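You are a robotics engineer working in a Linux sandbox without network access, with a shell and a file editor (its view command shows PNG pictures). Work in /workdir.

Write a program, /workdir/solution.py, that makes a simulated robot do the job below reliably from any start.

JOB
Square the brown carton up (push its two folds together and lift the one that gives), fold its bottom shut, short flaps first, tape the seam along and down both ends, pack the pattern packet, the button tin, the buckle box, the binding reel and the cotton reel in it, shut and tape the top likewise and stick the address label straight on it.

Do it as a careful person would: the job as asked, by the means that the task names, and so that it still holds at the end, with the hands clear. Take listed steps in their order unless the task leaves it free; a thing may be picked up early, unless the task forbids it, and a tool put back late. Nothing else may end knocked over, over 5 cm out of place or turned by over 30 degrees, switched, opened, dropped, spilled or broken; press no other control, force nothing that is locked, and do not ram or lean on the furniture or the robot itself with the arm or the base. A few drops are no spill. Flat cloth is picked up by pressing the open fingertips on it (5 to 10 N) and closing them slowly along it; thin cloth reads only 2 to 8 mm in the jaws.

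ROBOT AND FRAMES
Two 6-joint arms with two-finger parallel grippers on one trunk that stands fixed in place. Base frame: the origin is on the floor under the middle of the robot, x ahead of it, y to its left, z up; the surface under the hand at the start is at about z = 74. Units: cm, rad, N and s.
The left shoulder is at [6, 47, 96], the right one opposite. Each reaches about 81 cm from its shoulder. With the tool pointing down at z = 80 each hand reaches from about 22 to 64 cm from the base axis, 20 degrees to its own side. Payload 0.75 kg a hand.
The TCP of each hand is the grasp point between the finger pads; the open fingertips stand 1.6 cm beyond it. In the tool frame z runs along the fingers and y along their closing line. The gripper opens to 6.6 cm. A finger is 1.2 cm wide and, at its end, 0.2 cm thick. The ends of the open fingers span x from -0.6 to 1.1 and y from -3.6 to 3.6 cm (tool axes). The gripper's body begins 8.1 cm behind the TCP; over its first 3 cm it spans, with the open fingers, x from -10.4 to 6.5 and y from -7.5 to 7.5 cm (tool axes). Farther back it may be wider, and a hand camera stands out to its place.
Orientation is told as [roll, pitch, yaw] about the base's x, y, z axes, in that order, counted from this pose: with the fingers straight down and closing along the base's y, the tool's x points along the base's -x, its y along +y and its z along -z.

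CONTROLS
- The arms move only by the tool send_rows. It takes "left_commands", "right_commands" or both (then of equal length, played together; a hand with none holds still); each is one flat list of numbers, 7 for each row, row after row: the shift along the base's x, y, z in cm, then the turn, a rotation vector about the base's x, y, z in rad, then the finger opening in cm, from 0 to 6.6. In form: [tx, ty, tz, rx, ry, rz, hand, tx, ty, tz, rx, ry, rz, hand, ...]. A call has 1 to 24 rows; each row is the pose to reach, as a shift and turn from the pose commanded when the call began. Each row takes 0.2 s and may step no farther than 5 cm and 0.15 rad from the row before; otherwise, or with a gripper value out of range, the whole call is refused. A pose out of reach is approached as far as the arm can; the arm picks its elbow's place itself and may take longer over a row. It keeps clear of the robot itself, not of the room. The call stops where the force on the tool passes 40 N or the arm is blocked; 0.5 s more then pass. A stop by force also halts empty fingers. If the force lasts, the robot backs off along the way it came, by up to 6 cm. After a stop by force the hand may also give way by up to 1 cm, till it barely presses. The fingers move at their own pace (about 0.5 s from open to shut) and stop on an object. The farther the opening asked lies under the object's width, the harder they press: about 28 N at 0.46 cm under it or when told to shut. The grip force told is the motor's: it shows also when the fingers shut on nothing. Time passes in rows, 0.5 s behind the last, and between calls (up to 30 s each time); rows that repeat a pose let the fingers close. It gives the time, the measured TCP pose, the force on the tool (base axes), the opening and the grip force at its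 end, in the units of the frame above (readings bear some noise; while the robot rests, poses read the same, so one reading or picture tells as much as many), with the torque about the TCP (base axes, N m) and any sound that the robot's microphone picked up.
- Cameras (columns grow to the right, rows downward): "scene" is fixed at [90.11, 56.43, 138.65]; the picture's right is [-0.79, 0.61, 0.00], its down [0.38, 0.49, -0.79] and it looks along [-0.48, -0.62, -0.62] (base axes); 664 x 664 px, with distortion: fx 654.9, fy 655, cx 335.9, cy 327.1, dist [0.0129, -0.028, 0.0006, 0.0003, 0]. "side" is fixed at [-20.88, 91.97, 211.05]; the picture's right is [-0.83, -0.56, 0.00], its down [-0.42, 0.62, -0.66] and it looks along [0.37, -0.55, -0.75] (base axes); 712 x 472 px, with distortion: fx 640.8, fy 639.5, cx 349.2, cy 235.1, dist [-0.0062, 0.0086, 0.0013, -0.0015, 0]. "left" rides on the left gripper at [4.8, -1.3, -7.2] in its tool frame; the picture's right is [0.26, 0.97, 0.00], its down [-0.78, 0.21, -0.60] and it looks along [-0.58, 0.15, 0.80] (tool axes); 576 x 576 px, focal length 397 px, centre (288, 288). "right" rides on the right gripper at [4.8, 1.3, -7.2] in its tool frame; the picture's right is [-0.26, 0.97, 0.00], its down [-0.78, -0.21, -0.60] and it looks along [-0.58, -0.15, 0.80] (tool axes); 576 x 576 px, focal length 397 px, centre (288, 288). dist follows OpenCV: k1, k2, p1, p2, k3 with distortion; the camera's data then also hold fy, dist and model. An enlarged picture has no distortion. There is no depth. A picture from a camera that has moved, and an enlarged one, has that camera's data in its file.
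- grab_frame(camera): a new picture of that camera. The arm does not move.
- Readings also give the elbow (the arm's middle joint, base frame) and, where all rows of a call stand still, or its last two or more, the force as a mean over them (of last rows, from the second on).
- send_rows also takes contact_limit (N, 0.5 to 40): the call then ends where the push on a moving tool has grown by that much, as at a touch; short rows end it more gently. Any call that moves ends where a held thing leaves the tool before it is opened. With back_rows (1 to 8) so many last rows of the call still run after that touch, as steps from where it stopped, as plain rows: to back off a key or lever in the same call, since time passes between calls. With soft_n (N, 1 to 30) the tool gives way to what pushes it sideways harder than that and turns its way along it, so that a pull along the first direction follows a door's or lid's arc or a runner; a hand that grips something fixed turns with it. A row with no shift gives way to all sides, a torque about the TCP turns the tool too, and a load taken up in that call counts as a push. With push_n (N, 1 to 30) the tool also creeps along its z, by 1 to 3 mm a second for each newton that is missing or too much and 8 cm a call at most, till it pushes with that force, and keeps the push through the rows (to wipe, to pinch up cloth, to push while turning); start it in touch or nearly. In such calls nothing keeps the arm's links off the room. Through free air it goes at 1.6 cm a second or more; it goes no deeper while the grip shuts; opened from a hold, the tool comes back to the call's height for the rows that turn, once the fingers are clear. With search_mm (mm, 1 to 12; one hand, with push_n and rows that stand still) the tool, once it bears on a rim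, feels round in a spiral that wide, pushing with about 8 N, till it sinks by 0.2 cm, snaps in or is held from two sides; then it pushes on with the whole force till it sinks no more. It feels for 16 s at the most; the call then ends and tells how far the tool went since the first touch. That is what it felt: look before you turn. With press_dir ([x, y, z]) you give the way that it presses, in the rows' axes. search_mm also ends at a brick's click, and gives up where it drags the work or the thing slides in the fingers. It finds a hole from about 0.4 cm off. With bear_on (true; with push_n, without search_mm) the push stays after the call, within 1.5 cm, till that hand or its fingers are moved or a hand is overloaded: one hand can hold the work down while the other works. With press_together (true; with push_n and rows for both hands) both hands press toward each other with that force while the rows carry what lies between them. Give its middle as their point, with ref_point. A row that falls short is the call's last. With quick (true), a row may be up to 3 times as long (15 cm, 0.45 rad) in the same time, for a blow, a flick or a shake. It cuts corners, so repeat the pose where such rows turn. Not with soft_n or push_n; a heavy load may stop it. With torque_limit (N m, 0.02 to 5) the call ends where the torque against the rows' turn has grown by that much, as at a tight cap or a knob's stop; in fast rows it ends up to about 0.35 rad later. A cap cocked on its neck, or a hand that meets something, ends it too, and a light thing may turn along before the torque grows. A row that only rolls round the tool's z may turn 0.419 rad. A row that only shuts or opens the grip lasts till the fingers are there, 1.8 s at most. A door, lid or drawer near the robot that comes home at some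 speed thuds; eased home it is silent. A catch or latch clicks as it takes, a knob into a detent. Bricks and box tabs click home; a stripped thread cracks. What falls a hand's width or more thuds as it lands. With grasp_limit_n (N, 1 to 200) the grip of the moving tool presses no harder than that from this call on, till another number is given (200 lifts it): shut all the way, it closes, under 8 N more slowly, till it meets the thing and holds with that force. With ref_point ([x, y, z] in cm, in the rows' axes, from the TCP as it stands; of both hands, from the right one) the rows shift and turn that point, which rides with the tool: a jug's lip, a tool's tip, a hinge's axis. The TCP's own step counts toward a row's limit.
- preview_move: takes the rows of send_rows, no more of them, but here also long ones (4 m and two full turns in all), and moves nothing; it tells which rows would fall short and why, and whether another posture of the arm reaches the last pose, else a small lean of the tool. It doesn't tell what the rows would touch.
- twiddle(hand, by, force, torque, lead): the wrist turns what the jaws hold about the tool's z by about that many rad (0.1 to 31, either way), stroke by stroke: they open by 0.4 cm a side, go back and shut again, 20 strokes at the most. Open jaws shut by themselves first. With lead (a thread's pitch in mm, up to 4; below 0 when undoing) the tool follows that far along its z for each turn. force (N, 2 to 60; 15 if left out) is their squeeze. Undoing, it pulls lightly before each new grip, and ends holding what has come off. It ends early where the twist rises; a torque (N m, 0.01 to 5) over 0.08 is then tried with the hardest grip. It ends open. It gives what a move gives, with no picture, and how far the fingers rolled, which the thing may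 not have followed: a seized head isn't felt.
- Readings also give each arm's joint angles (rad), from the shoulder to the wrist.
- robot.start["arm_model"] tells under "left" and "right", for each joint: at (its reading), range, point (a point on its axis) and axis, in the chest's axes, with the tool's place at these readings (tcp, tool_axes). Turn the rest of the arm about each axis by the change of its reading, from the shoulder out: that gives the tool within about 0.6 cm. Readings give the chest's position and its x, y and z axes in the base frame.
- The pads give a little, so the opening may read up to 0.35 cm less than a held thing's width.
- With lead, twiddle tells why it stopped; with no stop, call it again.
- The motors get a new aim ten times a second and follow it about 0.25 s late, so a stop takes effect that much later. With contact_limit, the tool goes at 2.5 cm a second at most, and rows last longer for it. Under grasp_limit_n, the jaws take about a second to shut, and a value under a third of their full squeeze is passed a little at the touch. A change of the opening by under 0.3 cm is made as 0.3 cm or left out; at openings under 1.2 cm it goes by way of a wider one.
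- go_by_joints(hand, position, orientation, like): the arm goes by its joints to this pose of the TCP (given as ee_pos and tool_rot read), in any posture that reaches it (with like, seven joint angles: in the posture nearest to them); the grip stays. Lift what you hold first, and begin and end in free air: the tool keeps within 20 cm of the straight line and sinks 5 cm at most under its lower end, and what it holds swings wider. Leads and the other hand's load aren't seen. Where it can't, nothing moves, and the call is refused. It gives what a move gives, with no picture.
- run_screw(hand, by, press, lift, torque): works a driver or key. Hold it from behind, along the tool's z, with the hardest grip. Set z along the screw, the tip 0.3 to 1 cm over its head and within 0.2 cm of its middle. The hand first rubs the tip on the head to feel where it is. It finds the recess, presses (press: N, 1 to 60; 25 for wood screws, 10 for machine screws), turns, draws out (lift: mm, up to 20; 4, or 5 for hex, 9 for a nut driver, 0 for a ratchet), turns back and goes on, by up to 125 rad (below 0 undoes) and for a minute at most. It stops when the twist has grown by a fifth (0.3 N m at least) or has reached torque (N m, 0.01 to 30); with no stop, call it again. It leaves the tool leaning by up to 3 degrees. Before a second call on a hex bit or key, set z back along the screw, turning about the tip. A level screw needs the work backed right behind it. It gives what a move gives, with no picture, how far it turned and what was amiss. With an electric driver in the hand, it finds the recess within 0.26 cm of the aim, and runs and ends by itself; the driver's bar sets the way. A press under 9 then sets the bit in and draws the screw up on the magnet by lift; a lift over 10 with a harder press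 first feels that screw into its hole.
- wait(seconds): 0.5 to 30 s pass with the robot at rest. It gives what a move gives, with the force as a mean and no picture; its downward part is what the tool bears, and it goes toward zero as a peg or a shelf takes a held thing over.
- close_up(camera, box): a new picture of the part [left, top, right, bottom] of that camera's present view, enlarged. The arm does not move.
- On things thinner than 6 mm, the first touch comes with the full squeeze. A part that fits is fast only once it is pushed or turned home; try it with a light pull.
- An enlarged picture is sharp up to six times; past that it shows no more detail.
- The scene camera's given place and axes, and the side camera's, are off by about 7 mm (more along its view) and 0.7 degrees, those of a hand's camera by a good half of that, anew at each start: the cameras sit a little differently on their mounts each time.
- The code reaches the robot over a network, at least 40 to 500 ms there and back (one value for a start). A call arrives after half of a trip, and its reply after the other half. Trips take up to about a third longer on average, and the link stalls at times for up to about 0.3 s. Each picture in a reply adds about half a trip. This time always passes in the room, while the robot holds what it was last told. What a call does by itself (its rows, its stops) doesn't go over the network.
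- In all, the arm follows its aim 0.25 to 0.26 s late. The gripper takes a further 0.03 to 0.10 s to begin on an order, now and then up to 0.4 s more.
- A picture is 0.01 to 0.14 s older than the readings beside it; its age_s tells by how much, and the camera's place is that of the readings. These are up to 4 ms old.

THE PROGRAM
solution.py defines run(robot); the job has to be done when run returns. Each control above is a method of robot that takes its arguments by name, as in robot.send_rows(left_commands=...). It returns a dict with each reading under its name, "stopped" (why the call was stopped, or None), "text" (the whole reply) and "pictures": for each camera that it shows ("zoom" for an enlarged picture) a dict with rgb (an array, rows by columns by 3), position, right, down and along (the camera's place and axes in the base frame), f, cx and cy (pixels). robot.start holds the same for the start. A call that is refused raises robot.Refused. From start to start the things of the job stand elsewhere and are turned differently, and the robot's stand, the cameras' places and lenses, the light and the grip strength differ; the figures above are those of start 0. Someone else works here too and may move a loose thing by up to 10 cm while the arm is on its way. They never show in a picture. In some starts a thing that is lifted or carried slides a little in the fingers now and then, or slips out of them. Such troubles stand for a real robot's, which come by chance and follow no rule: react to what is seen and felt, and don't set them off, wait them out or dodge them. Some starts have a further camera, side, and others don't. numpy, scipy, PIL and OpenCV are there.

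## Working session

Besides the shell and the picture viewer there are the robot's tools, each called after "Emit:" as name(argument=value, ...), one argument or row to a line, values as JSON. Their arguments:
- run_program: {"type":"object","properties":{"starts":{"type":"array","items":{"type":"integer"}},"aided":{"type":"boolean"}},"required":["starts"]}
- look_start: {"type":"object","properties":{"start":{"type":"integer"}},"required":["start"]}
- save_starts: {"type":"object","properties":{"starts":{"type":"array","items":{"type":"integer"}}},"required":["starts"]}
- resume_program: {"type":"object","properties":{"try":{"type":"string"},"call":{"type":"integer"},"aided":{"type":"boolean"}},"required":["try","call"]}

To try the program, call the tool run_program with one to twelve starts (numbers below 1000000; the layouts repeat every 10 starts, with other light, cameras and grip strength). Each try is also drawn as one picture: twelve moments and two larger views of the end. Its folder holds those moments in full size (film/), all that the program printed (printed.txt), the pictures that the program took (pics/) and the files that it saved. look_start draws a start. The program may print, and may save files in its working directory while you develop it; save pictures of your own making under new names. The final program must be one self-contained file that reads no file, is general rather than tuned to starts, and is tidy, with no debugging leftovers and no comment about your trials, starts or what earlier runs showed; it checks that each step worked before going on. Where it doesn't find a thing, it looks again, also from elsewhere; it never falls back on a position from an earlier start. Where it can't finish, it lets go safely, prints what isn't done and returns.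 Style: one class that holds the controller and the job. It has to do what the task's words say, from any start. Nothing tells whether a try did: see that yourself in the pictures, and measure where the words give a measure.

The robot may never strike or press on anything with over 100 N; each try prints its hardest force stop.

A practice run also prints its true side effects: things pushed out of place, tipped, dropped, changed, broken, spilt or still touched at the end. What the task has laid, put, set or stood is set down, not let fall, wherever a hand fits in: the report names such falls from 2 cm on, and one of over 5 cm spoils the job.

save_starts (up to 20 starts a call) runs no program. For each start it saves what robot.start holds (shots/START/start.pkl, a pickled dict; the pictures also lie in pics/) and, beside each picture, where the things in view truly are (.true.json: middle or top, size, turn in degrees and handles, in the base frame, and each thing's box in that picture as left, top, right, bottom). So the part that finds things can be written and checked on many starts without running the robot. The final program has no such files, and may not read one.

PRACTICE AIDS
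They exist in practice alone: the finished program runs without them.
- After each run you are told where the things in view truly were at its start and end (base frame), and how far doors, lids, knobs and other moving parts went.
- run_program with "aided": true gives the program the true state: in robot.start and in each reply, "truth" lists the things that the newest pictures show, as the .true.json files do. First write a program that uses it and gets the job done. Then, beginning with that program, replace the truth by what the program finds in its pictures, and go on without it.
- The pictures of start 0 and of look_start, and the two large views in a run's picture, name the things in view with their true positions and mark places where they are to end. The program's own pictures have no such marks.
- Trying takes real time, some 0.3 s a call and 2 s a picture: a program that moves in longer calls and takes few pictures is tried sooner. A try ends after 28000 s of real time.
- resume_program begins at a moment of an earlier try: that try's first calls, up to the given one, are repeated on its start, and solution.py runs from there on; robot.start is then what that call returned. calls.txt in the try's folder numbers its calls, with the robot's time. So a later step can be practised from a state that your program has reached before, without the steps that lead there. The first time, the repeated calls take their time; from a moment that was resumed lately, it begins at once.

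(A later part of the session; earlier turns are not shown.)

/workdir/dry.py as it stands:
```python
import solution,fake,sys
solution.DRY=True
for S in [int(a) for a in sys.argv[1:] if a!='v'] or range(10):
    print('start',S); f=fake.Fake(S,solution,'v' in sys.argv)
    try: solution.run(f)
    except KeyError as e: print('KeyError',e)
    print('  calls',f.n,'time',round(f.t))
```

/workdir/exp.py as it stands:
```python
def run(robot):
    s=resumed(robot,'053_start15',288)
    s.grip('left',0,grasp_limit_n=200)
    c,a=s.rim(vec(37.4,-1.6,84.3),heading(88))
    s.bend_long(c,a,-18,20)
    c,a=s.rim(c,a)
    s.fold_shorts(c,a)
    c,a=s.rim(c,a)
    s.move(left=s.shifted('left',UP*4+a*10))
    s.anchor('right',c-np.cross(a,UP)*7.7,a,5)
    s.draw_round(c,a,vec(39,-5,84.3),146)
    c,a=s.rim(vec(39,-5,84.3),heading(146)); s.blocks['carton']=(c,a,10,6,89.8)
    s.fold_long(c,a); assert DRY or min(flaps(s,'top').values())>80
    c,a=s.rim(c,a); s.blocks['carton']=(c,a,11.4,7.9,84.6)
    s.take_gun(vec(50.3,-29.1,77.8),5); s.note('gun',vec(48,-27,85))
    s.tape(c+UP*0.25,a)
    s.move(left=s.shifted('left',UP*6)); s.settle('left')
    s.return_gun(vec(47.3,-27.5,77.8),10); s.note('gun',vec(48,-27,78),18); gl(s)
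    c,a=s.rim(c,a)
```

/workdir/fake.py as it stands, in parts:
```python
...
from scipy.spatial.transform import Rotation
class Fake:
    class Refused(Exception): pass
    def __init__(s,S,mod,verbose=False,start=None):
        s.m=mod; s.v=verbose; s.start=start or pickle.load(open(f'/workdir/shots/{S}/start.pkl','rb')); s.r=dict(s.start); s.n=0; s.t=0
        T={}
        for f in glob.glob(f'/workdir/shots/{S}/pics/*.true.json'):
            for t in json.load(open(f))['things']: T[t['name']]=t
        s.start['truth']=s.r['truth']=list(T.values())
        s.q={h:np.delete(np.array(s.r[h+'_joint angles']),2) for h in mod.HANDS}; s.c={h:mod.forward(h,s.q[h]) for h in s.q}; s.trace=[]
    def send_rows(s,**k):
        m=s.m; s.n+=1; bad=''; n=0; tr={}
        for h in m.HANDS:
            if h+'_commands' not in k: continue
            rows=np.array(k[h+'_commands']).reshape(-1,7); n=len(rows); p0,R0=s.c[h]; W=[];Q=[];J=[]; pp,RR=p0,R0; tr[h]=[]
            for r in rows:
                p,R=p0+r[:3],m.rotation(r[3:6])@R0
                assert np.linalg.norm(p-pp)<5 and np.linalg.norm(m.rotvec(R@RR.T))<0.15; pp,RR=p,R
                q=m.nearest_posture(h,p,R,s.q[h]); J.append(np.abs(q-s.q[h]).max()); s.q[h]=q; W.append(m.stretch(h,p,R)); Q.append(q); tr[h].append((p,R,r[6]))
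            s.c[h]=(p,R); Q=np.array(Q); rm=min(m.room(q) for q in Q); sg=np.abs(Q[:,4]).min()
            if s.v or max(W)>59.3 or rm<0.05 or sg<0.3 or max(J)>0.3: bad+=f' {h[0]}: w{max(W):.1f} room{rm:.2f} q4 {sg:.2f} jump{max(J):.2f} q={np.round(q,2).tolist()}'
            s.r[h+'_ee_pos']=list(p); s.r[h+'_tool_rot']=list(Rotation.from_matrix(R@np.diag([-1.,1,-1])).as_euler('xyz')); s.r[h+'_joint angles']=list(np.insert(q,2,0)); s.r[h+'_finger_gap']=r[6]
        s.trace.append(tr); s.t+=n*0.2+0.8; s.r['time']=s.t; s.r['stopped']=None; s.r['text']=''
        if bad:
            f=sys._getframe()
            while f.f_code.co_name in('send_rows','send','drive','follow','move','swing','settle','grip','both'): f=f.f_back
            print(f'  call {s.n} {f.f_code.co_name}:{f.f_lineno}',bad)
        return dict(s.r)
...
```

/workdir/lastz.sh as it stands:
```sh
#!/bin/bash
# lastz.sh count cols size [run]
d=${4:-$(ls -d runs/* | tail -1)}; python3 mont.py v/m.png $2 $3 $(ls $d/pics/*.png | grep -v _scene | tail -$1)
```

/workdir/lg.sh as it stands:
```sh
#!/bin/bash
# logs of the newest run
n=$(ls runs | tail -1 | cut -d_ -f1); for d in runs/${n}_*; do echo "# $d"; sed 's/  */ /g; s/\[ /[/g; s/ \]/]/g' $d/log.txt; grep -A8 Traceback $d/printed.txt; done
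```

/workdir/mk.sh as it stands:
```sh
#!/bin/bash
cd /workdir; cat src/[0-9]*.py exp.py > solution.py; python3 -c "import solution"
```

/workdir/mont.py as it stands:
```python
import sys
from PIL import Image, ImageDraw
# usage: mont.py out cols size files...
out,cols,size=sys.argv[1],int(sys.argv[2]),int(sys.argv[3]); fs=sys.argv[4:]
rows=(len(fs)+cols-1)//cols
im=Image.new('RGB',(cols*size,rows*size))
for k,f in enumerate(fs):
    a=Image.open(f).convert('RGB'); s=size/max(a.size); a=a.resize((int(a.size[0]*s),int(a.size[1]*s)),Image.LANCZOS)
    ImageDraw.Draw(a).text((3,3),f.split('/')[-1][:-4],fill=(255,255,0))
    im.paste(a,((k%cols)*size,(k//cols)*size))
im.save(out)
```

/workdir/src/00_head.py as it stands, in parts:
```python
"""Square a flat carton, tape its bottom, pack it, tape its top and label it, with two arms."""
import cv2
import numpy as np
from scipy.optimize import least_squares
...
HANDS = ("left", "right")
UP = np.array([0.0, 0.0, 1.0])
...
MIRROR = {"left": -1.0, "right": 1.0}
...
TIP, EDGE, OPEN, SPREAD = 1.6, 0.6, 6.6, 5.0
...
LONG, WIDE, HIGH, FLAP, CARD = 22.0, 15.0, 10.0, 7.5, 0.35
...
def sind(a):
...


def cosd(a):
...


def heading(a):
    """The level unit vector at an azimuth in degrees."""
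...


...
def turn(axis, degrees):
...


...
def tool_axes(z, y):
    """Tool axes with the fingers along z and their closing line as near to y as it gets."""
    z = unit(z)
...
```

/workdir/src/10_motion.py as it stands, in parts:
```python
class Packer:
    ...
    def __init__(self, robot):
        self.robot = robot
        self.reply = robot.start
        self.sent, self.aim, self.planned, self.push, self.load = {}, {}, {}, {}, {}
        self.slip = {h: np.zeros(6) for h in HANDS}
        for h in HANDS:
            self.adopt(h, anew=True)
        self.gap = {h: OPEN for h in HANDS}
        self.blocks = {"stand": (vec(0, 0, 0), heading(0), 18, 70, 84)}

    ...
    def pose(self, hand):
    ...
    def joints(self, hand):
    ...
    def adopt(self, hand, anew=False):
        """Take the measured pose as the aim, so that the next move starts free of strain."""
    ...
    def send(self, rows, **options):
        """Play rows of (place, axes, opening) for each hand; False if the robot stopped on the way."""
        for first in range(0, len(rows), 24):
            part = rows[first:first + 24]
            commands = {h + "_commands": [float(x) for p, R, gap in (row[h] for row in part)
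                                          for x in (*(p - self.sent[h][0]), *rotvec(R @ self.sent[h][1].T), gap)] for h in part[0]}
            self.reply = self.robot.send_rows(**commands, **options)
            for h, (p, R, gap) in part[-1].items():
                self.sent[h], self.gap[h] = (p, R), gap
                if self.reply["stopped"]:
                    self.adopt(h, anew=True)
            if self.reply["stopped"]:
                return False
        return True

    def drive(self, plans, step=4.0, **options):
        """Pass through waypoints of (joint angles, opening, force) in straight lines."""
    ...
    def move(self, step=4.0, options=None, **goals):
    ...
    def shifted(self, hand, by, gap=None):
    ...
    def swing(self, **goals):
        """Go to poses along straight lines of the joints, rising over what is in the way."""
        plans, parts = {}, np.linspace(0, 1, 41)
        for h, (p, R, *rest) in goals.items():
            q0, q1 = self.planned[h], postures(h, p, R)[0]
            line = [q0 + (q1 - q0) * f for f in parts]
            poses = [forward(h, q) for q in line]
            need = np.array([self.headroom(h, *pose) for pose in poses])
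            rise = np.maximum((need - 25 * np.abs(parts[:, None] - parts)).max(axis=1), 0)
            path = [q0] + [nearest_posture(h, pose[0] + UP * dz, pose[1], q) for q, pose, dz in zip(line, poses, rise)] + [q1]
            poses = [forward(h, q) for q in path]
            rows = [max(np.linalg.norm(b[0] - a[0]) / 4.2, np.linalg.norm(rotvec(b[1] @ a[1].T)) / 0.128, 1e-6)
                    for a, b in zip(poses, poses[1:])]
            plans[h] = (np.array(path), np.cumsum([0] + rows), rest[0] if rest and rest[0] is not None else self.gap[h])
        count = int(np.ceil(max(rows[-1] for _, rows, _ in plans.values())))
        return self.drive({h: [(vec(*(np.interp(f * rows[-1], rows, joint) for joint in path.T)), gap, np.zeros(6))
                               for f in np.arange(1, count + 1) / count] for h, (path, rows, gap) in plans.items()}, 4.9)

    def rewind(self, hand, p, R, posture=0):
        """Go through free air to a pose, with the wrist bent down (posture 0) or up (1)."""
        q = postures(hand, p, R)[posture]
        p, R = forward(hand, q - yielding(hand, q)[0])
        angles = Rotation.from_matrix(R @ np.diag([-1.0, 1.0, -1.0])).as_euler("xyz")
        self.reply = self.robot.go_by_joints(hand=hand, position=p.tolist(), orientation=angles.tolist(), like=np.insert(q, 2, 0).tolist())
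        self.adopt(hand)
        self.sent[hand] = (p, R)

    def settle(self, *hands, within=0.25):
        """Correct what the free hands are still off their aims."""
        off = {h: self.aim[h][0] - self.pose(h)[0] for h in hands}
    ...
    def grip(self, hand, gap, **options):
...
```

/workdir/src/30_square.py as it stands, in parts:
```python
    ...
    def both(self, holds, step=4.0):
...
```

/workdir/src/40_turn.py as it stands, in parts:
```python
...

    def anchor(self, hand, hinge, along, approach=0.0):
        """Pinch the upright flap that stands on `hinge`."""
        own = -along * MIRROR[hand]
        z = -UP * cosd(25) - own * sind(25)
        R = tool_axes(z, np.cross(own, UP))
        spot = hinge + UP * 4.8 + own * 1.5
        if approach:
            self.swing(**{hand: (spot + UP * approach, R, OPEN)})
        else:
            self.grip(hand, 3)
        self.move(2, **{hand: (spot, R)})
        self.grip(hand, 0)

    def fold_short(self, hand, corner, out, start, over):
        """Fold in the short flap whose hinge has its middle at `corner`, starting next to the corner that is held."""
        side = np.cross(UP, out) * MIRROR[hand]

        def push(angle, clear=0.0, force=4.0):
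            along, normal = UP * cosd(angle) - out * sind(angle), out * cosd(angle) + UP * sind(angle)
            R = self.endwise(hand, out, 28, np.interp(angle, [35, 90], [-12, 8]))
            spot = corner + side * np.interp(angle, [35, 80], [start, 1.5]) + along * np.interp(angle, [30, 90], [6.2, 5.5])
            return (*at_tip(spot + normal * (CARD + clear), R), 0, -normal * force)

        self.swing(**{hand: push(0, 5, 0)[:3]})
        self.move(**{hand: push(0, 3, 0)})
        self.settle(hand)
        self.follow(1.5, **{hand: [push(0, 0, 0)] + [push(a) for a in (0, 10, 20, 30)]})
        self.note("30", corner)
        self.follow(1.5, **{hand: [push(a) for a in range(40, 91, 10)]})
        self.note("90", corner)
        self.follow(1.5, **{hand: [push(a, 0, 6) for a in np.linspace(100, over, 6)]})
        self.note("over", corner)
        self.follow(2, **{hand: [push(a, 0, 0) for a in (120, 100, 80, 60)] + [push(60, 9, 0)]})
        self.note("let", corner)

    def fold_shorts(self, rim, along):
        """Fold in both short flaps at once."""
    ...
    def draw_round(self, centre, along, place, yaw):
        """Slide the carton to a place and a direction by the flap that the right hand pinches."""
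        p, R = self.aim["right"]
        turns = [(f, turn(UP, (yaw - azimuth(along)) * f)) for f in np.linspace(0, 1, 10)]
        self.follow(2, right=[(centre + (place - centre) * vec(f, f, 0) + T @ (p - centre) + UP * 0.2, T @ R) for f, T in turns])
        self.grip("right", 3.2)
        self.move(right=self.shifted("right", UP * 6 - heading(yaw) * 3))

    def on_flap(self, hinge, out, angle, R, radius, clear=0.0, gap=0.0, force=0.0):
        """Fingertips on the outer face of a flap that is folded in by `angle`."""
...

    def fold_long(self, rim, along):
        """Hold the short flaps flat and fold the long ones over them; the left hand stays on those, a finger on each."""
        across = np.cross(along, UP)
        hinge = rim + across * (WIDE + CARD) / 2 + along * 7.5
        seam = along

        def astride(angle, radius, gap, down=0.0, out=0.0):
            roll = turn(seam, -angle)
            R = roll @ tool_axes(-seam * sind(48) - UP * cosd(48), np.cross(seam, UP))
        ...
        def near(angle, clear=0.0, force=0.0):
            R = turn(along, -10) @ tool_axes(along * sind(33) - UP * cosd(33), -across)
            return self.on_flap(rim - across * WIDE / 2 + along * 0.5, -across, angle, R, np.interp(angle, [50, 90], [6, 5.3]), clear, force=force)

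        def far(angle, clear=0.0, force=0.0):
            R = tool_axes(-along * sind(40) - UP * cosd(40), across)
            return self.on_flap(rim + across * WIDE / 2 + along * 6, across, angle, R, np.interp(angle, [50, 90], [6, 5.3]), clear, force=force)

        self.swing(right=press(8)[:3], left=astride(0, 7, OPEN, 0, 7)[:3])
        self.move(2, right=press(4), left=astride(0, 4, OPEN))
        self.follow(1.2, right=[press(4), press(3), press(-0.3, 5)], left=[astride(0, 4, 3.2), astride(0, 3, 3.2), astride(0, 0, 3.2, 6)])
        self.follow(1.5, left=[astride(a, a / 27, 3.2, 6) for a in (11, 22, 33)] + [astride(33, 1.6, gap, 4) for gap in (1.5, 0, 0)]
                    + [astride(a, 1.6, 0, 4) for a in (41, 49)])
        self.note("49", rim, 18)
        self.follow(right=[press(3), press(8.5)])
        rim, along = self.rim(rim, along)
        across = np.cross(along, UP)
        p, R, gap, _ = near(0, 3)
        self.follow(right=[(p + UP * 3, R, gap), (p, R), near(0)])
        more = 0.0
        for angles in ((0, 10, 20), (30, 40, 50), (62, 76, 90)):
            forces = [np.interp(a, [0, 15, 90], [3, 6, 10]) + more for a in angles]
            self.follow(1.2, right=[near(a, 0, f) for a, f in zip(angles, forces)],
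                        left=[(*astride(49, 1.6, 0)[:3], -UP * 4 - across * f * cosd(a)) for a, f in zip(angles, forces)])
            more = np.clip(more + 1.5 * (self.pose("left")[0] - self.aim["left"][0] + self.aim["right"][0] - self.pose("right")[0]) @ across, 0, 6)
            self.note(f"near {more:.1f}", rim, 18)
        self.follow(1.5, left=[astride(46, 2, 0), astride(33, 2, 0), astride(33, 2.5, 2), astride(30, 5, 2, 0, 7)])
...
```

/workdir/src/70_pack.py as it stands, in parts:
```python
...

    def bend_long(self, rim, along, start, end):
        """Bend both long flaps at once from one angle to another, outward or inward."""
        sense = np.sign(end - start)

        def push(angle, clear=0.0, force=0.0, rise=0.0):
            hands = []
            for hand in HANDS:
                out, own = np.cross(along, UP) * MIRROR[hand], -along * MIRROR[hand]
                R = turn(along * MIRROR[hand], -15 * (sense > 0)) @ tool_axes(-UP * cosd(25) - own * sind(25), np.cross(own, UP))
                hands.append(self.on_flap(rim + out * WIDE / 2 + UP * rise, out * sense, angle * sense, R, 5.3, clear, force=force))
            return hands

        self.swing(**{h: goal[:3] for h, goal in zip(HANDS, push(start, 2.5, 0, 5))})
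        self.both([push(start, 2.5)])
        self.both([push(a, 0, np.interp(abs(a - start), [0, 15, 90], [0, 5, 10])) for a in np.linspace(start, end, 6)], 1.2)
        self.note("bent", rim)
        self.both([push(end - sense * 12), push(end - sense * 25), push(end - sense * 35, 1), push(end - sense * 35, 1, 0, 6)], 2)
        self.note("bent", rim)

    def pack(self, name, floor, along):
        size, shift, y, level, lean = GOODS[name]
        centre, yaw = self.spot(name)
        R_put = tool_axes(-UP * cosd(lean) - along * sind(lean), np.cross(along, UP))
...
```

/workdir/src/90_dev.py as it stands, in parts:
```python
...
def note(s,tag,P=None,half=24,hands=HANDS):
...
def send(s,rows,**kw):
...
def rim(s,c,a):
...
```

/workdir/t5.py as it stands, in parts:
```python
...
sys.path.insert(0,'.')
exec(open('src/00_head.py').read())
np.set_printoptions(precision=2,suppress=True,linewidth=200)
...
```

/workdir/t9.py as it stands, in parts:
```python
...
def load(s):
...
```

```bash
cd /workdir && ./lg.sh | cut -c1-190; ./lastz.sh 36 6 220
```

```text
# runs/054_start15
rim [37.4 -1.6 84.3] 88.06
 !! left hand out of reach, approached as far as the arm can:row 5 (row 5: the arm would meet the other arm; short by 0.8
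bent t380 l[30.1 -0.5 91.1] e[-1.7 0.2 0.3] F[-9 7 0] r[44.8 -1.9 91.1] e[1.7 0.5 0.3] F[10 8 0] th=89 B[f90 b90] T[f14 b15 l0 r1] C=[45.1, -1.5, 79.2] y-94 t90 
bent t382 l[24.5 -1.2 96.9] e[-3.1 -0.6 0.4] F[1 -1 -5] r[49.9 -2.5 97.3] e[2.7 0. 0.8] F[-1 0 -4] th=89 B[f90 b90] T[f2 b3 l0 r1] C=[45.1, -1.5, 79.2] y-94 t90 
rim [37.3 -1.2 84.3] 86.54
90 t389 l[34.8 4.4 86.3] e[-2.9 -0.6 0.6] F[1 -3 7] r[39.3 -7.2 86.8] e[2.4 0.3 1.1] F[1 2 6] th=89 B[l90] T[f2 b2 l86 r78] C=[45.1, -2.1, 79.2] y-92 t90 
over t391 l[34.9 4.4 84.5] e[-2.8 -1.6 2.4] F[2 -9 22] r[39.3 -8.6 82.8] e[2.5 -0.1 0.8] F[1 4 4] th=89 B[r90] T[f2 b3 l103 r117] C=[45.1, -2.1, 79.2] y-92 t90 
let t393 l[34.8 8.6 95.] e[-3.1 -0.5 0.4] F[6 -6 -1] r[39.3 -11.5 95.5] e[2.6 0.1 0.9] F[7 4 -1] th=89 B[l90] T[f2 b2 l54 r60] C=[45.1, -2.0, 79.2] y-92 t90 
rim [37.4 -2. 84.3] 88.06
rim [41.8 -5.5 84.3] 143.19
49 t415 l[35.1 4.1 85.9] e[-3.1 -0.1 -0.2] F[-1 7 3] r[48.6 -12.2 86.1] e[2.4 -0.3 0.8] F[2 0 5] th=89 B[l90 r90] T[f2 b-0 l54 r72] C=[46.9, 0.6, 79.2] y-39 t90 
rim [42.2 -5.5 84.3] 141.50
near 0.0 t420 l[33.5 2.4 86.] e[-4.7 -1.8 -0.] F[-1 7 3] r[41.3 -10.5 92.5] e[2.5 -0.1 1.1] F[-9 -8 1] th=89 B[b90 l90] T[f2 b3 l54 r60] C=[48.0, 4.0, 79.2] y-33 t90 
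near 0.0 t422 l[33.6 2.3 86.1] e[-4.7 -2. 0.1] F[0 -2 2] r[42.7 -8.5 90.2] e[2.2 -0.2 0.5] F[-10 -8 1] th=89 B[l90] T[f2 b3 l54 r60] C=[48.2, 6.6, 79.2] y-26 t90 
near 0.0 t424 l[34.8 3.5 85.8] e[-3.5 -0.7 -0.3] F[1 -2 0] r[43.1 -8.1 85.7] e[2.1 -0.5 -0.3] F[2 -1 8] th=89 B[b90 l90] T[b3 l54 r60] C=[48.2, 7.7, 79.2] y-22 t90 
off t427 l[29.1 7.1 90.] e[-2.9 -0.5 0.4] F[2 -7 -3] r[43.1 -8.1 85.7] e[2.1 -0.5 -0.3] F[2 -2 8] th=89 B[b90 r90] T[b3 l54 r60] C=[48.2, 7.7, 79.2] y-22 t90 
far90 t432 l[34.3 0.1 85.5] e[-3.8 -0.5 -0.3] F[-5 7 19] r[43.2 -8.2 85.6] e[2.2 -0.6 -0.4] F[-6 -6 15] th=89 B[b90 l90] T[b3 l87 r60] C=[48.2, 7.7, 79.3] y-22 t90 
held t436 l[35.3 -0.8 85.2] e[-1.4 0.4 -0.6] F[2 6 14] r[44.4 -16.2 92.9] e[2.4 -0.2 1.] F[9 6 0] th=89 B[f90 b90 l90] T[f2 b-2 l104] C=[43.6, 10.4, 79.9] y-2 t92 
Traceback (most recent call last):
  File "solution.py", line 830, in run
    s.fold_long(c,a); assert DRY or min(flaps(s,'top').values())>80
                             ^^^^^^^^^^^^^^^^^^^^^^^^^^^^^^^^^^^^^^
AssertionError
```

View /workdir/v/m.png

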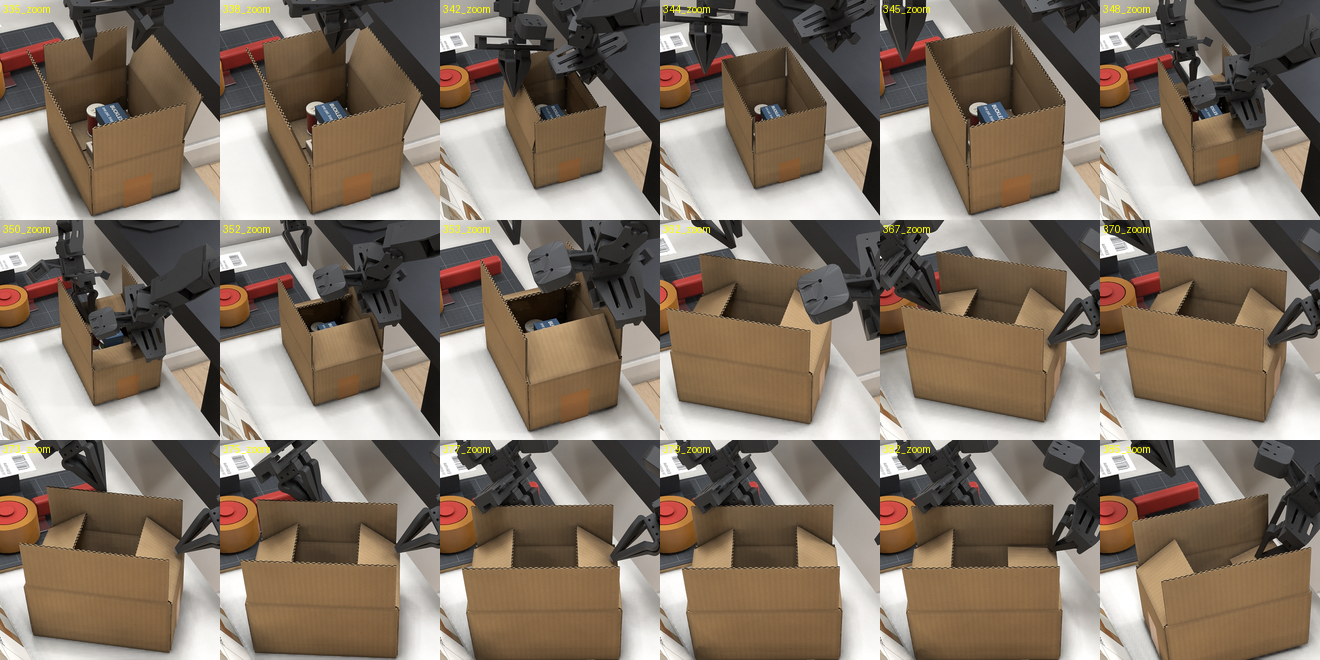

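```bash
cd /workdir && python3 - <<'EOF'
import pickle
R=pickle.load(open('runs/054_start15/rec.pkl','rb'))
for r in R:
    for k,v in r[0].items():
        if 'reach' in k: print(k,v,len(r[1]['left']),r[0]['stopped'])
import glob
seen=set()
for f in glob.glob('runs/*/rec.pkl'):
    try:
        for r in pickle.load(open(f,'rb')):
            if r[0].get('stopped'): seen.add('STOP '+r[0]['stopped'][:150])
            for k,v in r[0].items():
                if 'reach' in k: seen.add(k[:40]+' '+str(v)[:170])
    except Exception as e: pass
for x in sorted(seen)[:30]: print(x)
EOF
```

```text
left hand out of reach, approached as far as the arm can row 5 (row 5: the arm would meet the other arm; short by 0.8 cm and 0.017 rad) 8 None
STOP stopped in row 1 (left hand): the force on the tool passed its limit at 40 N (the readings are from after the stop); the commanded pose is now the mea
STOP stopped in row 1 (left hand): the held thing left the tool; the commanded pose is now the measured one
STOP stopped in row 10 (left hand): the force on the tool changed by as much as was asked; the commanded pose now lies on the row's line, as far along as t
STOP stopped in row 10 (left hand): the force on the tool passed its limit at 40 N (the readings are from after the stop); the commanded pose is now the me
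STOP stopped in row 10 (right hand): the force on the tool changed by as much as was asked; the commanded pose now lies on the row's line, as far along as 
STOP stopped in row 11 (left hand): the arm was blocked (hand on something outside); the commanded pose is now the measured one
STOP stopped in row 11 (left hand): the force on the tool passed its limit at 44 N (the readings are from after the stop); the commanded pose is now the me
STOP stopped in row 11 (right hand): the arm was blocked; the commanded pose is now the measured one
STOP stopped in row 11 (right hand): the force on the tool changed by as much as was asked; the commanded pose now lies on the row's line, as far along as 
STOP stopped in row 12 (right hand): the arm was blocked; the commanded pose is now the measured one
STOP stopped in row 12 (right hand): the force on the tool changed by as much as was asked; the commanded pose now lies on the row's line, as far along as 
STOP stopped in row 13 (right hand): the arm was blocked; the commanded pose is now the measured one
STOP stopped in row 13 (right hand): the force on the tool changed by as much as was asked; the commanded pose now lies on the row's line, as far along as 
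STOP stopped in row 13 (right hand): the force on the tool passed its limit at 40 N (the readings are from after the stop); the commanded pose is now the m
STOP stopped in row 16 (right hand): the arm was blocked; the commanded pose is now the measured one
STOP stopped in row 18 (left hand): the held thing left the tool; the commanded pose is now the measured one
STOP stopped in row 2 (left hand): the force on the tool passed its limit at 40 N (the readings are from after the stop); the commanded pose is now the mea
STOP stopped in row 2 (right hand): the force on the tool passed its limit at 44 N (the readings are from after the stop); the commanded pose is now the me
STOP stopped in row 3 (left hand): the force on the tool passed its limit at 43 N (the readings are from after the stop); the commanded pose is now the mea
STOP stopped in row 3 (right hand): the force on the tool changed by as much as was asked; the commanded pose now lies on the row's line, as far along as t
STOP stopped in row 4 (right hand): the arm was blocked; the commanded pose is now the measured one
STOP stopped in row 4 (right hand): the force on the tool changed by as much as was asked; the commanded pose now lies on the row's line, as far along as t
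STOP stopped in row 5 (left hand): the force on the tool changed by as much as was asked; the commanded pose now lies on the row's line, as far along as th
STOP stopped in row 5 (left hand): the force on the tool passed its limit at 41 N (the readings are from after the stop); the commanded pose is now the mea
STOP stopped in row 5 (left hand): the force on the tool passed its limit at 42 N (the readings are from after the stop); the commanded pose is now the mea
STOP stopped in row 5 (right hand): the force on the tool changed by as much as was asked; the commanded pose now lies on the row's line, as far along as t
STOP stopped in row 5 (right hand): the force on the tool passed its limit at 41 N (the readings are from after the stop); the commanded pose is now the me
STOP stopped in row 6 (left hand): the force on the tool changed by as much as was asked; the commanded pose now lies on the row's line, as far along as th
STOP stopped in row 6 (left hand): the force on the tool passed its limit at 40 N (the readings are from after the stop); the commanded pose is now the mea
STOP stopped in row 6 (left hand): the force on the tool passed its limit at 42 N (the readings are from after the stop); the commanded pose is now the mea
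```

```bash
cd /workdir && python3 - <<'EOF'
s=open('src/10_motion.py').read()
old=s[s.index("            for h, (p, R, gap) in part[-1].items():"):s.index("        return True\n\n    def drive")]
new='''            short = [int(re.search(r"\\d+", why).group()) for name, why in self.reply.items() if "out of reach" in name]
            for h, (p, R, gap) in part[min(short, default=0) - 1].items():
                self.sent[h], self.gap[h] = (p, R), gap
                if short or self.reply["stopped"]:
                    self.adopt(h, anew=bool(self.reply["stopped"]))
                    self.lost.add(h)
            if short or self.reply["stopped"]:
                return False
'''
s=s.replace(old,new)
s=s.replace("        self.gap = {h: OPEN for h in HANDS}\n","        self.gap, self.lost = {h: OPEN for h in HANDS}, set()\n")
s=s.replace("""        plans, parts = {}, np.linspace(0, 1, 41)
""","""        for h in self.lost & set(goals):
            self.rewind(h, *self.pose(h), int(self.joints(h)[4] < 0))
        plans, parts = {}, np.linspace(0, 1, 41)
""")
s=s.replace("""        self.sent[hand] = (p, R)

    def settle""","""        self.sent[hand] = (p, R)
        self.lost.discard(hand)

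    def settle""")
open('src/10_motion.py','w').write(s)
s=open('src/00_head.py').read().replace("import cv2\n","import re\n\nimport cv2\n"); open('src/00_head.py','w').write(s)
s=open('src/70_pack.py').read().replace("-15 * (sense > 0)","-28 * (sense > 0)"); open('src/70_pack.py','w').write(s)
s=open('exp.py').read().replace("    c,a=s.rim(c,a)\n    s.fold_shorts","    assert not s.lost; c,a=s.rim(c,a)\n    s.fold_shorts"); open('exp.py','w').write(s)
EOF
./mk.sh && python3 dry.py 15 | cut -c1-220
```

```text
start 15
  call 22 fold_long:517  r: w53.1 room0.64 q4 1.23 jump0.37 q=[0.64, 0.41, 1.57, 0.63, 1.26, -2.2]
  call 29 fold_long:536  l: w44.4 room0.66 q4 0.18 jump0.13 q=[1.19, 0.57, 1.69, -0.88, 0.49, 1.29]
  calls 67 time 142
```

```bash
cd /workdir && python3 - <<'EOF'
s=open('fake.py').read()
s=s.replace("class Fake:","""from scipy.spatial import cKDTree
def _box(x,y,z): return np.array(np.meshgrid(*[np.linspace(a,b,max(2,int((b-a)/0.9))) for a,b in (x,y,z)])).reshape(3,-1).T
HP=np.vstack([_box((-1,1),(-3.6,3.6),(-3,1.6)),_box((-2,2),(-4.5,4.5),(-8,-3)),_box((-2.8,2.8),(-7.5,7.5),(-12,-8.1)),_box((2,6.5),(-2.3,2.3),(-9,-6.5)),_box((-10.4,-3),(-2.2,2.2),(-14,-10)),_box((-3.5,3.5),(-3.5,3.5),(-23,-12))])
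HT=cKDTree(HP)
def apart(a,b): return HT.query((b[0]+HP[::3]@b[1].T-a[0])@a[1])[0].min() if np.linalg.norm(a[0]-b[0])<35 else 20
class Fake:""",1)
s=s.replace("        s.trace.append(tr);","""        d=min(apart(*[tr[h][i] if h in tr else s.c[h] for h in m.HANDS]) for i in range(n))
        if d<4.5: bad+=f' HANDS {d:.1f} apart'
        s.trace.append(tr);""")
open('fake.py','w').write(s)
import pickle,fake
R=pickle.load(open('runs/054_start15/rec.pkl','rb'))
for r in R:
    if any('reach' in k for k in r[0]): print([round(fake.apart(a,b),1) for a,b in zip(r[1]['left'],r[1]['right'])])
EOF
python3 dry.py 15 | cut -c1-220
```

```text
[np.float64(4.2), np.float64(3.9), np.float64(3.5), np.float64(1.5), np.float64(0.5), np.float64(0.1), np.float64(0.1), np.float64(0.1)]
start 15
  call 2 bend_long:678  HANDS 2.4 apart
  call 3 bend_long:679  HANDS 2.3 apart
  call 4 bend_long:680  HANDS 0.1 apart
  call 5 bend_long:682  HANDS 0.1 apart
  call 6 fold_shorts:463  HANDS 0.6 apart
  call 9 fold_shorts:468  HANDS 3.9 apart
  call 22 fold_long:517  r: w53.1 room0.64 q4 1.23 jump0.37 q=[0.64, 0.41, 1.57, 0.63, 1.26, -2.2]
  call 28 fold_long:531  HANDS 4.0 apart
  call 29 fold_long:536  l: w44.4 room0.66 q4 0.18 jump0.13 q=[1.19, 0.57, 1.69, -0.88, 0.49, 1.29] HANDS 2.4 apart
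  call 30 fold_long:538  HANDS 4.5 apart
  call 47 tape:607  HANDS 1.5 apart
  call 48 tape:608  HANDS 2.9 apart
  call 49 tape:610  HANDS 1.5 apart
  calls 67 time 142
```

```bash
cd /workdir && sed -i 's/-28 \* (sense > 0)/20 * (sense > 0)/' src/70_pack.py && ./mk.sh && python3 dry.py 15 | cut -c1-220
```

```text
start 15
  call 2 bend_long:678  r: w60.5 room0.17 q4 1.38 jump0.32 q=[0.63, 1.05, 0.3, 0.57, 1.72, -0.73]
  call 3 bend_long:679  r: w60.5 room0.09 q4 1.65 jump0.04 q=[0.63, 1.13, 0.3, 0.56, 1.65, -0.78]
  call 4 bend_long:680  r: w60.5 room0.14 q4 1.44 jump0.13 q=[0.73, 0.84, 0.81, 0.57, 1.44, -0.84] HANDS 1.4 apart
  call 5 bend_long:682  r: w60.5 room0.11 q4 1.49 jump0.26 q=[0.64, 0.99, 0.3, 0.57, 1.74, -0.7]
  call 6 fold_shorts:463  r: w60.5 room0.25 q4 0.81 jump0.15 q=[0.57, 0.16, 1.95, 0.56, 0.81, 0.27]
  call 9 fold_shorts:468  HANDS 3.9 apart
  call 22 fold_long:517  r: w53.1 room0.64 q4 1.23 jump0.37 q=[0.64, 0.41, 1.57, 0.63, 1.26, -2.2]
  call 28 fold_long:531  HANDS 4.0 apart
  call 29 fold_long:536  l: w44.4 room0.66 q4 0.18 jump0.13 q=[1.19, 0.57, 1.69, -0.88, 0.49, 1.29] HANDS 2.4 apart
  call 30 fold_long:538  HANDS 4.5 apart
  call 47 tape:607  HANDS 1.5 apart
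  call 48 tape:608  HANDS 2.9 apart
  call 49 tape:610  HANDS 1.5 apart
  calls 67 time 142
```

```bash
cd /workdir && python3 - <<'EOF'
s=open('src/70_pack.py').read()
s=s.replace("R = turn(along * MIRROR[hand], 20 * (sense > 0)) @ tool_axes(-UP * cosd(25) - own * sind(25), np.cross(own, UP))","R = tool_axes(-UP * cosd(38) - own * sind(38), np.cross(own, UP))")
s=s.replace("rim + out * WIDE / 2 + UP * rise,","rim + out * WIDE / 2 + own + UP * rise,")
open('src/70_pack.py','w').write(s)
s=open('exp.py').read().replace("-18,20","-18,17"); open('exp.py','w').write(s)
EOF
./mk.sh && python3 dry.py 15 | cut -c1-220
```

```text
start 15
  call 4 bend_long:680  HANDS 2.2 apart
  call 9 fold_shorts:468  HANDS 3.9 apart
  call 22 fold_long:517  r: w53.1 room0.64 q4 1.23 jump0.37 q=[0.64, 0.41, 1.57, 0.63, 1.26, -2.2]
  call 28 fold_long:531  HANDS 4.0 apart
  call 29 fold_long:536  l: w44.4 room0.66 q4 0.18 jump0.13 q=[1.19, 0.57, 1.69, -0.88, 0.49, 1.29] HANDS 2.4 apart
  call 30 fold_long:538  HANDS 4.5 apart
  call 47 tape:607  HANDS 1.5 apart
  call 48 tape:608  HANDS 2.9 apart
  call 49 tape:610  HANDS 1.5 apart
  calls 67 time 141
```

Emit:
resume_program(
  try="053_start15",
  call=288,
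  aided=true,
)

```text
start 15: the program crashed; ended at 438 s after 50 calls; force stops 5, the hardest at 53 N; side effects: none; picture: runs/055_start15/film.png
truly, at the start (base frame, cm): brown carton middle [37.2, 15.5, 74.2], turned -90.0 degrees; pattern packet middle [43.7, 44.4, 75.9], turned 98.0 degrees; brown carton inside top [32.7, 15.5, 81.8], turned -90.0 degrees; button tin middle [53.2, 40.4, 76.1], turned 94.0 degrees; buckle box middle [52.6, 49.4, 76.0], turned 86.0 degrees; binding reel middle [61.7, 41.0, 76.0], turned 94.0 degrees; cotton reel middle [61.2, 50.0, 77.4], turned 94.0 degrees; address label middle [51.3, -39.7, 82.4], turned -91.0 degrees; brown carton back wall middle [37.1, 0.5, 75.1], turned to 178.0 degrees (shut 90.0, open 0.0); brown carton back bottom flap middle [28.2, 0.5, 75.1], turned to 0.0 degrees (shut 90.0, open 0.0); brown carton back top flap middle [46.0, 0.4, 75.1], turned to 0.0 degrees (shut 90.0, open 0.0); brown carton front bottom flap middle [28.3, 15.5, 74.2], turned to 0.0 degrees (shut 90.0, open 0.0); brown carton left wall middle [37.2, 19.0, 74.8], turned to 2.0 degrees (shut 90.0, open 0.0); brown carton front top flap middle [46.1, 15.4, 74.2], turned to 0.0 degrees (shut 90.0, open 0.0); brown carton left bottom flap middle [28.7, 19.0, 74.8], turned to 0.0 degrees (shut 90.0, open 0.0); brown carton left top flap middle [45.7, 18.9, 74.8], turned to 0.0 degrees (shut 90.0, open 0.0)
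truly, at the end (base frame, cm): brown carton middle [47.5, 8.1, 79.2], turned -16.0 degrees; pattern packet middle [42.1, 2.0, 75.7], turned 167.0 degrees; brown carton inside top [45.4, 0.7, 74.8], turned -16.0 degrees; button tin middle [38.1, 3.5, 77.9], turned 115.0 degrees; buckle box middle [38.4, 3.5, 82.4], turned 162.0 degrees; binding reel middle [37.9, 3.3, 80.2], turned 117.0 degrees; cotton reel middle [50.4, -0.4, 77.2], turned 87.0 degrees; address label middle [51.3, -39.7, 82.4], turned -91.0 degrees; brown carton back top flap middle [43.6, -6.6, 88.1], turned to 2.6 degrees (shut 90.0, open 0.0); brown carton left top flap middle [34.8, 3.8, 87.7], turned to 1.0 degrees (shut 90.0, open 0.0); brown carton front top flap middle [47.4, 7.9, 88.1], turned to 3.0 degrees (shut 90.0, open 0.0); brown carton back wall middle [43.6, -6.7, 79.2], turned to 91.4 degrees (shut 90.0, open 0.0); brown carton left wall middle [34.8, 3.8, 79.2], turned to 88.6 degrees (shut 90.0, open 0.0); brown carton left bottom flap middle [38.5, 2.8, 74.5], turned to 89.7 degrees (shut 90.0, open 0.0); brown carton right top flap middle [56.2, -2.4, 87.7], turned to 1.2 degrees (shut 90.0, open 0.0); brown carton back bottom flap middle [44.6, -3.1, 74.2], turned to 90.0 degrees (shut 90.0, open 0.0)
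truly, parts that move: brown carton back wall turns from 90 (shut) to 0 (open) degrees: 178 at the start, 91.4 to 178 on the way, 91.4 at the end; brown carton back bottom flap turns from 90 (shut) to 0 (open) degrees: 0 at the start, 0 to 90.1 on the way, 90 at the end; brown carton back top flap turns from 90 (shut) to 0 (open) degrees: 0 at the start, -19 to 23 on the way, 2.6 at the end; brown carton front bottom flap turns from 90 (shut) to 0 (open) degrees: 0 at the start, 0 to 90.1 on the way, 90 at the end; brown carton left wall turns from 90 (shut) to 0 (open) degrees: 2 at the start, 2 to 88.6 on the way, 88.6 at the end; brown carton front top flap turns from 90 (shut) to 0 (open) degrees: 0 at the start, -17.6 to 24.3 on the way, 3 at the end; brown carton left bottom flap turns from 90 (shut) to 0 (open) degrees: 0 at the start, 0 to 89.8 on the way, 89.7 at the end; brown carton left top flap turns from 90 (shut) to 0 (open) degrees: 0 at the start, 0 to 2.5 on the way, 1 at the end
Traceback (most recent call last):
  File "solution.py", line 837, in run
    s.fold_long(c,a); assert DRY or min(flaps(s,'top').values())>80
                             ^^^^^^^^^^^^^^^^^^^^^^^^^^^^^^^^^^^^^^
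AssertionError
```

```bash
cd /workdir && ./lg.sh | cut -c1-170 | grep -v 'heard:rip'; ./lastz.sh 36 6 220
```

```text
# runs/055_start15
rim [37.4 -1.6 84.3] 88.06
bent t380 l[32.3 1.1 90.6] e[1.1 0.5 -0.1] F[-10 7 0] r[43.1 -3.2 90.3] e[-0.5 0.6 -0.4] F[12 6 0] th=89 B[f90 b90] T[f24 b23 l0 r1] C=[45.3, -2.1, 79.2] y-99 t90 
bent t382 l[27.1 0.8 96.] e[0.1 -0. -0.2] F[1 -1 -5] r[47.9 -3.9 95.9] e[0.1 -0. -0.3] F[-2 -1 -4] th=89 B[f90 b90] T[f3 b3 l0 r1] C=[45.2, -2.3, 79.2] y-99 t90 
rim [37.5 -1.2 84.3] 80.46
 !! stopped in row 9 (right hand): the force on the tool passed its limit at 41 N (the reading
90 t389 l[42.6 11.5 90.] e[-0.1 0. -0.] F[8 -6 -1] r[37.3 -12.2 89.3] e[-0. -0. -0.] F[6 5 -2] th=89 B[l90 r90] T[f3 b3 l2 r2] C=[47.0, -2.0, 79.2] y-103 t90 stopped in r
 !! stopped in row 7 (right hand): the force on the tool passed its limit at 40 N (the reading
over t391 l[43.4 11.7 85.8] e[-0.1 -0. 0.] F[4 -2 -4] r[38.2 -12.3 85.5] e[-0. -0. 0.] F[4 3 -3] th=89 B[l90 r90] T[f3 b2 l2 r2] C=[47.2, -1.9, 79.2] y-103 t90 stopped in
 !! stopped in row 5 (right hand): the force on the tool passed its limit at 53 N (the reading
let t393 l[44.2 11.8 85.7] e[-0.1 0.1 0.] F[4 -2 1] r[38.7 -12.2 85.] e[0. -0. -0.] F[0 -2 2] th=89 B[l90 r90] T[f3 b2 l1 r2] C=[48.5, -1.5, 79.2] y-100 t90 stopped in ro
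rim [41. -0.3 84.3] 80.37
rim [38.7 -5. 84.3] 143.61
49 t417 l[34.7 5.1 85.3] e[-0.4 0.5 -0.7] F[-3 8 2] r[43.3 -11.4 86.4] e[0.1 0. 1.] F[-4 -2 16] th=89 B[l90] T[f3 b1 l2 r1] C=[47.4, -0.3, 79.3] y-44 t90 
rim [42.4 -5.9 84.3] 135.54
near 0.0 t422 l[33.4 3.6 85.7] e[-1.7 -1. -0.4] F[-1 6 3] r[38.9 -10.6 91.6] e[0.4 -0.1 0.2] F[-8 -8 1] th=89 B[b90 l90] T[f3 b9 l2 r1] C=[48.3, 1.4, 79.2] y-40 t90 
near 0.0 t423 l[33.4 3.5 85.7] e[-1.7 -1.1 -0.4] F[0 2 2] r[40.4 -8.9 89.1] e[0.1 -0.3 -0.6] F[-8 -8 1] th=89 B[b90 l90] T[f3 b6 l2 r1] C=[48.5, 4.8, 79.2] y-27 t90 
near 0.0 t425 l[34.5 4.5 85.6] e[-0.5 -0.2 -0.4] F[-1 1 2] r[40.9 -8.4 85.5] e[-0. -0.4 -0.5] F[-2 -5 16] th=89 B[b90 l90] T[f3 b8 l1 r1] C=[48.6, 5.9, 79.2] y-23 t90 
off t428 l[28.9 8.1 89.6] e[0. 0.1 0.] F[3 -8 -3] r[41. -8.2 85.5] e[0. -0.3 -0.5] F[-1 -4 15] th=89 B[b90 l90] T[f3 b8 l1 r1] C=[48.9, 6.0, 79.2] y-24 t90 
 !! stopped in row 13 (left hand): the force on the tool passed its limit at 40 N (the reading
far90 t434 l[40.6 0.5 90.] e[0. 0.1 0.] F[0 2 1] r[41.1 -8.2 85.4] e[-0. -0. 0.1] F[-1 0 1] th=89 B[b90 l90] T[f3 b10 l1 r1] C=[49.4, 5.7, 79.2] y-26 t90 stopped in row 1
 !! stopped in row 10 (left hand): the force on the tool passed its limit at 40 N (the reading
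held t438 l[41.5 0.3 89.3] e[0. 0.1 0.] F[2 -5 0] r[41.3 -16.7 91.4] e[0.1 -0.1 0.1] F[8 5 -1] th=89 B[b90 l90] T[f3 b3 l1 r1] C=[47.5, 8.1, 79.2] y-16 t90 
Traceback (most recent call last):
  File "solution.py", line 837, in run
    s.fold_long(c,a); assert DRY or min(flaps(s,'top').values())>80
                             ^^^^^^^^^^^^^^^^^^^^^^^^^^^^^^^^^^^^^^
AssertionError
```

View /workdir/v/m.png

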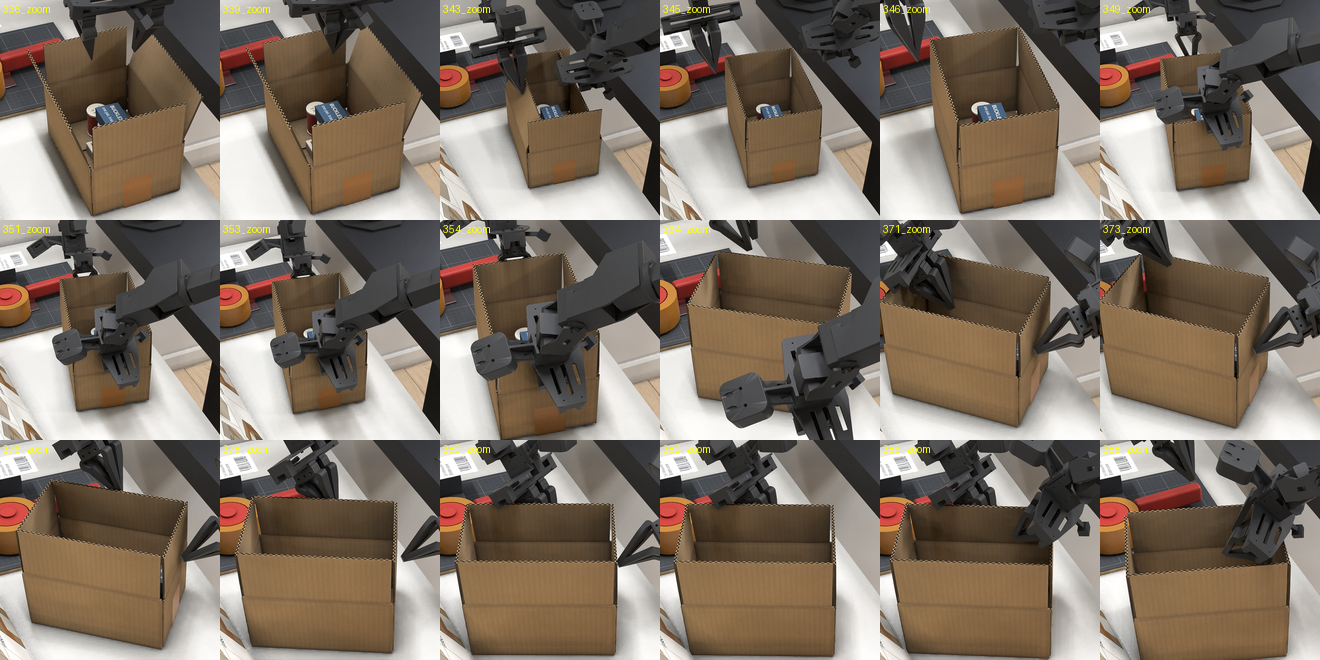

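```bash
cd /workdir
python3 - <<'EOF'
s=open('src/70_pack.py').read()
a=s.index('    def bend_long('); b=s.index('    def pack(')
s=s[:a]+'''    def spread(self, rim, along):
        """Bend both long flaps outward, so that a hand gets in between them."""
        def push(angle, clear=0.0, force=0.0, rise=0.0):
            hands = []
            for hand in HANDS:
                out, own = np.cross(along, UP) * MIRROR[hand], -along * MIRROR[hand]
                R = tool_axes(-UP * cosd(28) - own * sind(28), np.cross(own, UP))
                hands.append(self.on_flap(rim + out * WIDE / 2 + own / 2 + UP * rise, -out, angle, R, 5.3, clear, force=force))
            return hands

        left, right = push(0, 1.8, 0, 5)
        self.swing(right=(right[0] + UP * 2 - along * 4, right[1], 0))
        self.rewind("left", left[0] + UP * 4 + along * 8, left[1])
        self.both([(left, right), push(0, 1.8)])
        self.both([push(a, 0, np.interp(a, [0, 15, 90], [0, 5, 10])) for a in (0, 10, 20, 30, 38, 45)], 1.2)
        self.both([push(35), push(20), push(5, 1), push(5, 1, 0, 6)], 2)
        self.move(right=self.shifted("right", UP * 6 - along * 18))
        self.note("spread", rim)

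'''+s[b:]
open('src/70_pack.py','w').write(s)
s=open('src/40_turn.py').read()
a=s.index('    def anchor('); b=s.index('    def fold_short(')
s=s[:a]+'''    def anchor(self, hand, hinge, along, splay=0.0):
        """Pinch the long flap on the robot's side, which stands on `hinge` and leans outward by `splay`."""
        own, roll = -along * MIRROR[hand], turn(along, -splay)
        R = roll @ tool_axes(-UP * cosd(25) - own * sind(25), np.cross(own, UP))
        spot = hinge + roll @ UP * 4.8 + own * 1.5
        self.swing(**{hand: (spot + roll @ UP * 5, R, OPEN)})
        self.move(2, **{hand: (spot, R)})
        self.grip(hand, 0)

'''+s[b:]
s=s.replace("def fold_long(self, rim, along):","def fold_long(self, rim, along, splay=0.0):")
s=s.replace("left=astride(0, 7, OPEN, 0, 7)[:3]","left=astride(-splay, 7, OPEN, 0, 7)[:3]").replace("left=astride(0, 4, OPEN))","left=astride(-splay, 4, OPEN))")
s=s.replace("left=[astride(0, 4, 3.2), astride(0, 3, 3.2), astride(0, 0, 3.2, 6)]","left=[astride(-splay, 4, 3.2), astride(-splay / 2, 3, 3.2), astride(0, 0, 3.2, 6)]")
s=s.replace("p, R, gap, _ = near(0, 3)","p, R, gap, _ = near(-splay, 3)").replace("(p, R), near(0)])","(p, R), near(-splay)])")
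s=s.replace("""        self.move(right=self.shifted("right", UP * 6 - heading(yaw) * 3))""","""        self.move(right=self.shifted("right", self.aim["right"][1][:, 2] * -7))""")
open('src/40_turn.py','w').write(s)
s=open('exp.py').read()
s=s.replace("""    s.bend_long(c,a,-18,17)
    assert not s.lost; c,a=s.rim(c,a)
""","").replace("    s.fold_shorts(c,a)\n","    s.fold_shorts(c,a); assert not s.lost\n").replace("7.7,a,5)","7.7,a,18)").replace("s.fold_long(c,a)","s.fold_long(c,a,18)")
open('exp.py','w').write(s)
EOF
./mk.sh && python3 dry.py 15 | cut -c1-220
```

```text
start 15
  call 5 fold_shorts:464  HANDS 3.9 apart
  call 10 draw_round:471  r: w42.5 room0.70 q4 0.42 jump0.34 q=[0.63, 0.33, 1.78, 0.64, 0.98, -2.35]
  call 13 fold_long:503  l: w42.1 room0.17 q4 0.13 jump0.22 q=[0.98, -0.0, 2.33, -2.4, 0.13, 2.89]
  call 14 fold_long:504  l: w35.6 room-0.08 q4 0.12 jump6.21 q=[0.92, 0.26, 2.08, -2.74, 0.12, -3.09]
  call 15 fold_long:505  l: w37.2 room-0.03 q4 0.12 jump5.64 q=[1.07, 0.4, 2.02, -1.73, 0.35, 2.07]
  call 18 fold_long:513  r: w53.7 room0.62 q4 1.18 jump0.33 q=[0.62, 0.37, 1.66, 0.64, 1.23, -2.24]
  call 24 fold_long:527  HANDS 4.0 apart
  call 25 fold_long:532  l: w44.4 room0.66 q4 0.18 jump0.13 q=[1.19, 0.57, 1.69, -0.88, 0.49, 1.29] HANDS 2.4 apart
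  call 26 fold_long:534  HANDS 4.5 apart
  call 43 tape:603  HANDS 1.5 apart
  call 44 tape:604  HANDS 2.9 apart
  call 45 tape:606  HANDS 1.4 apart
  calls 63 time 135
```

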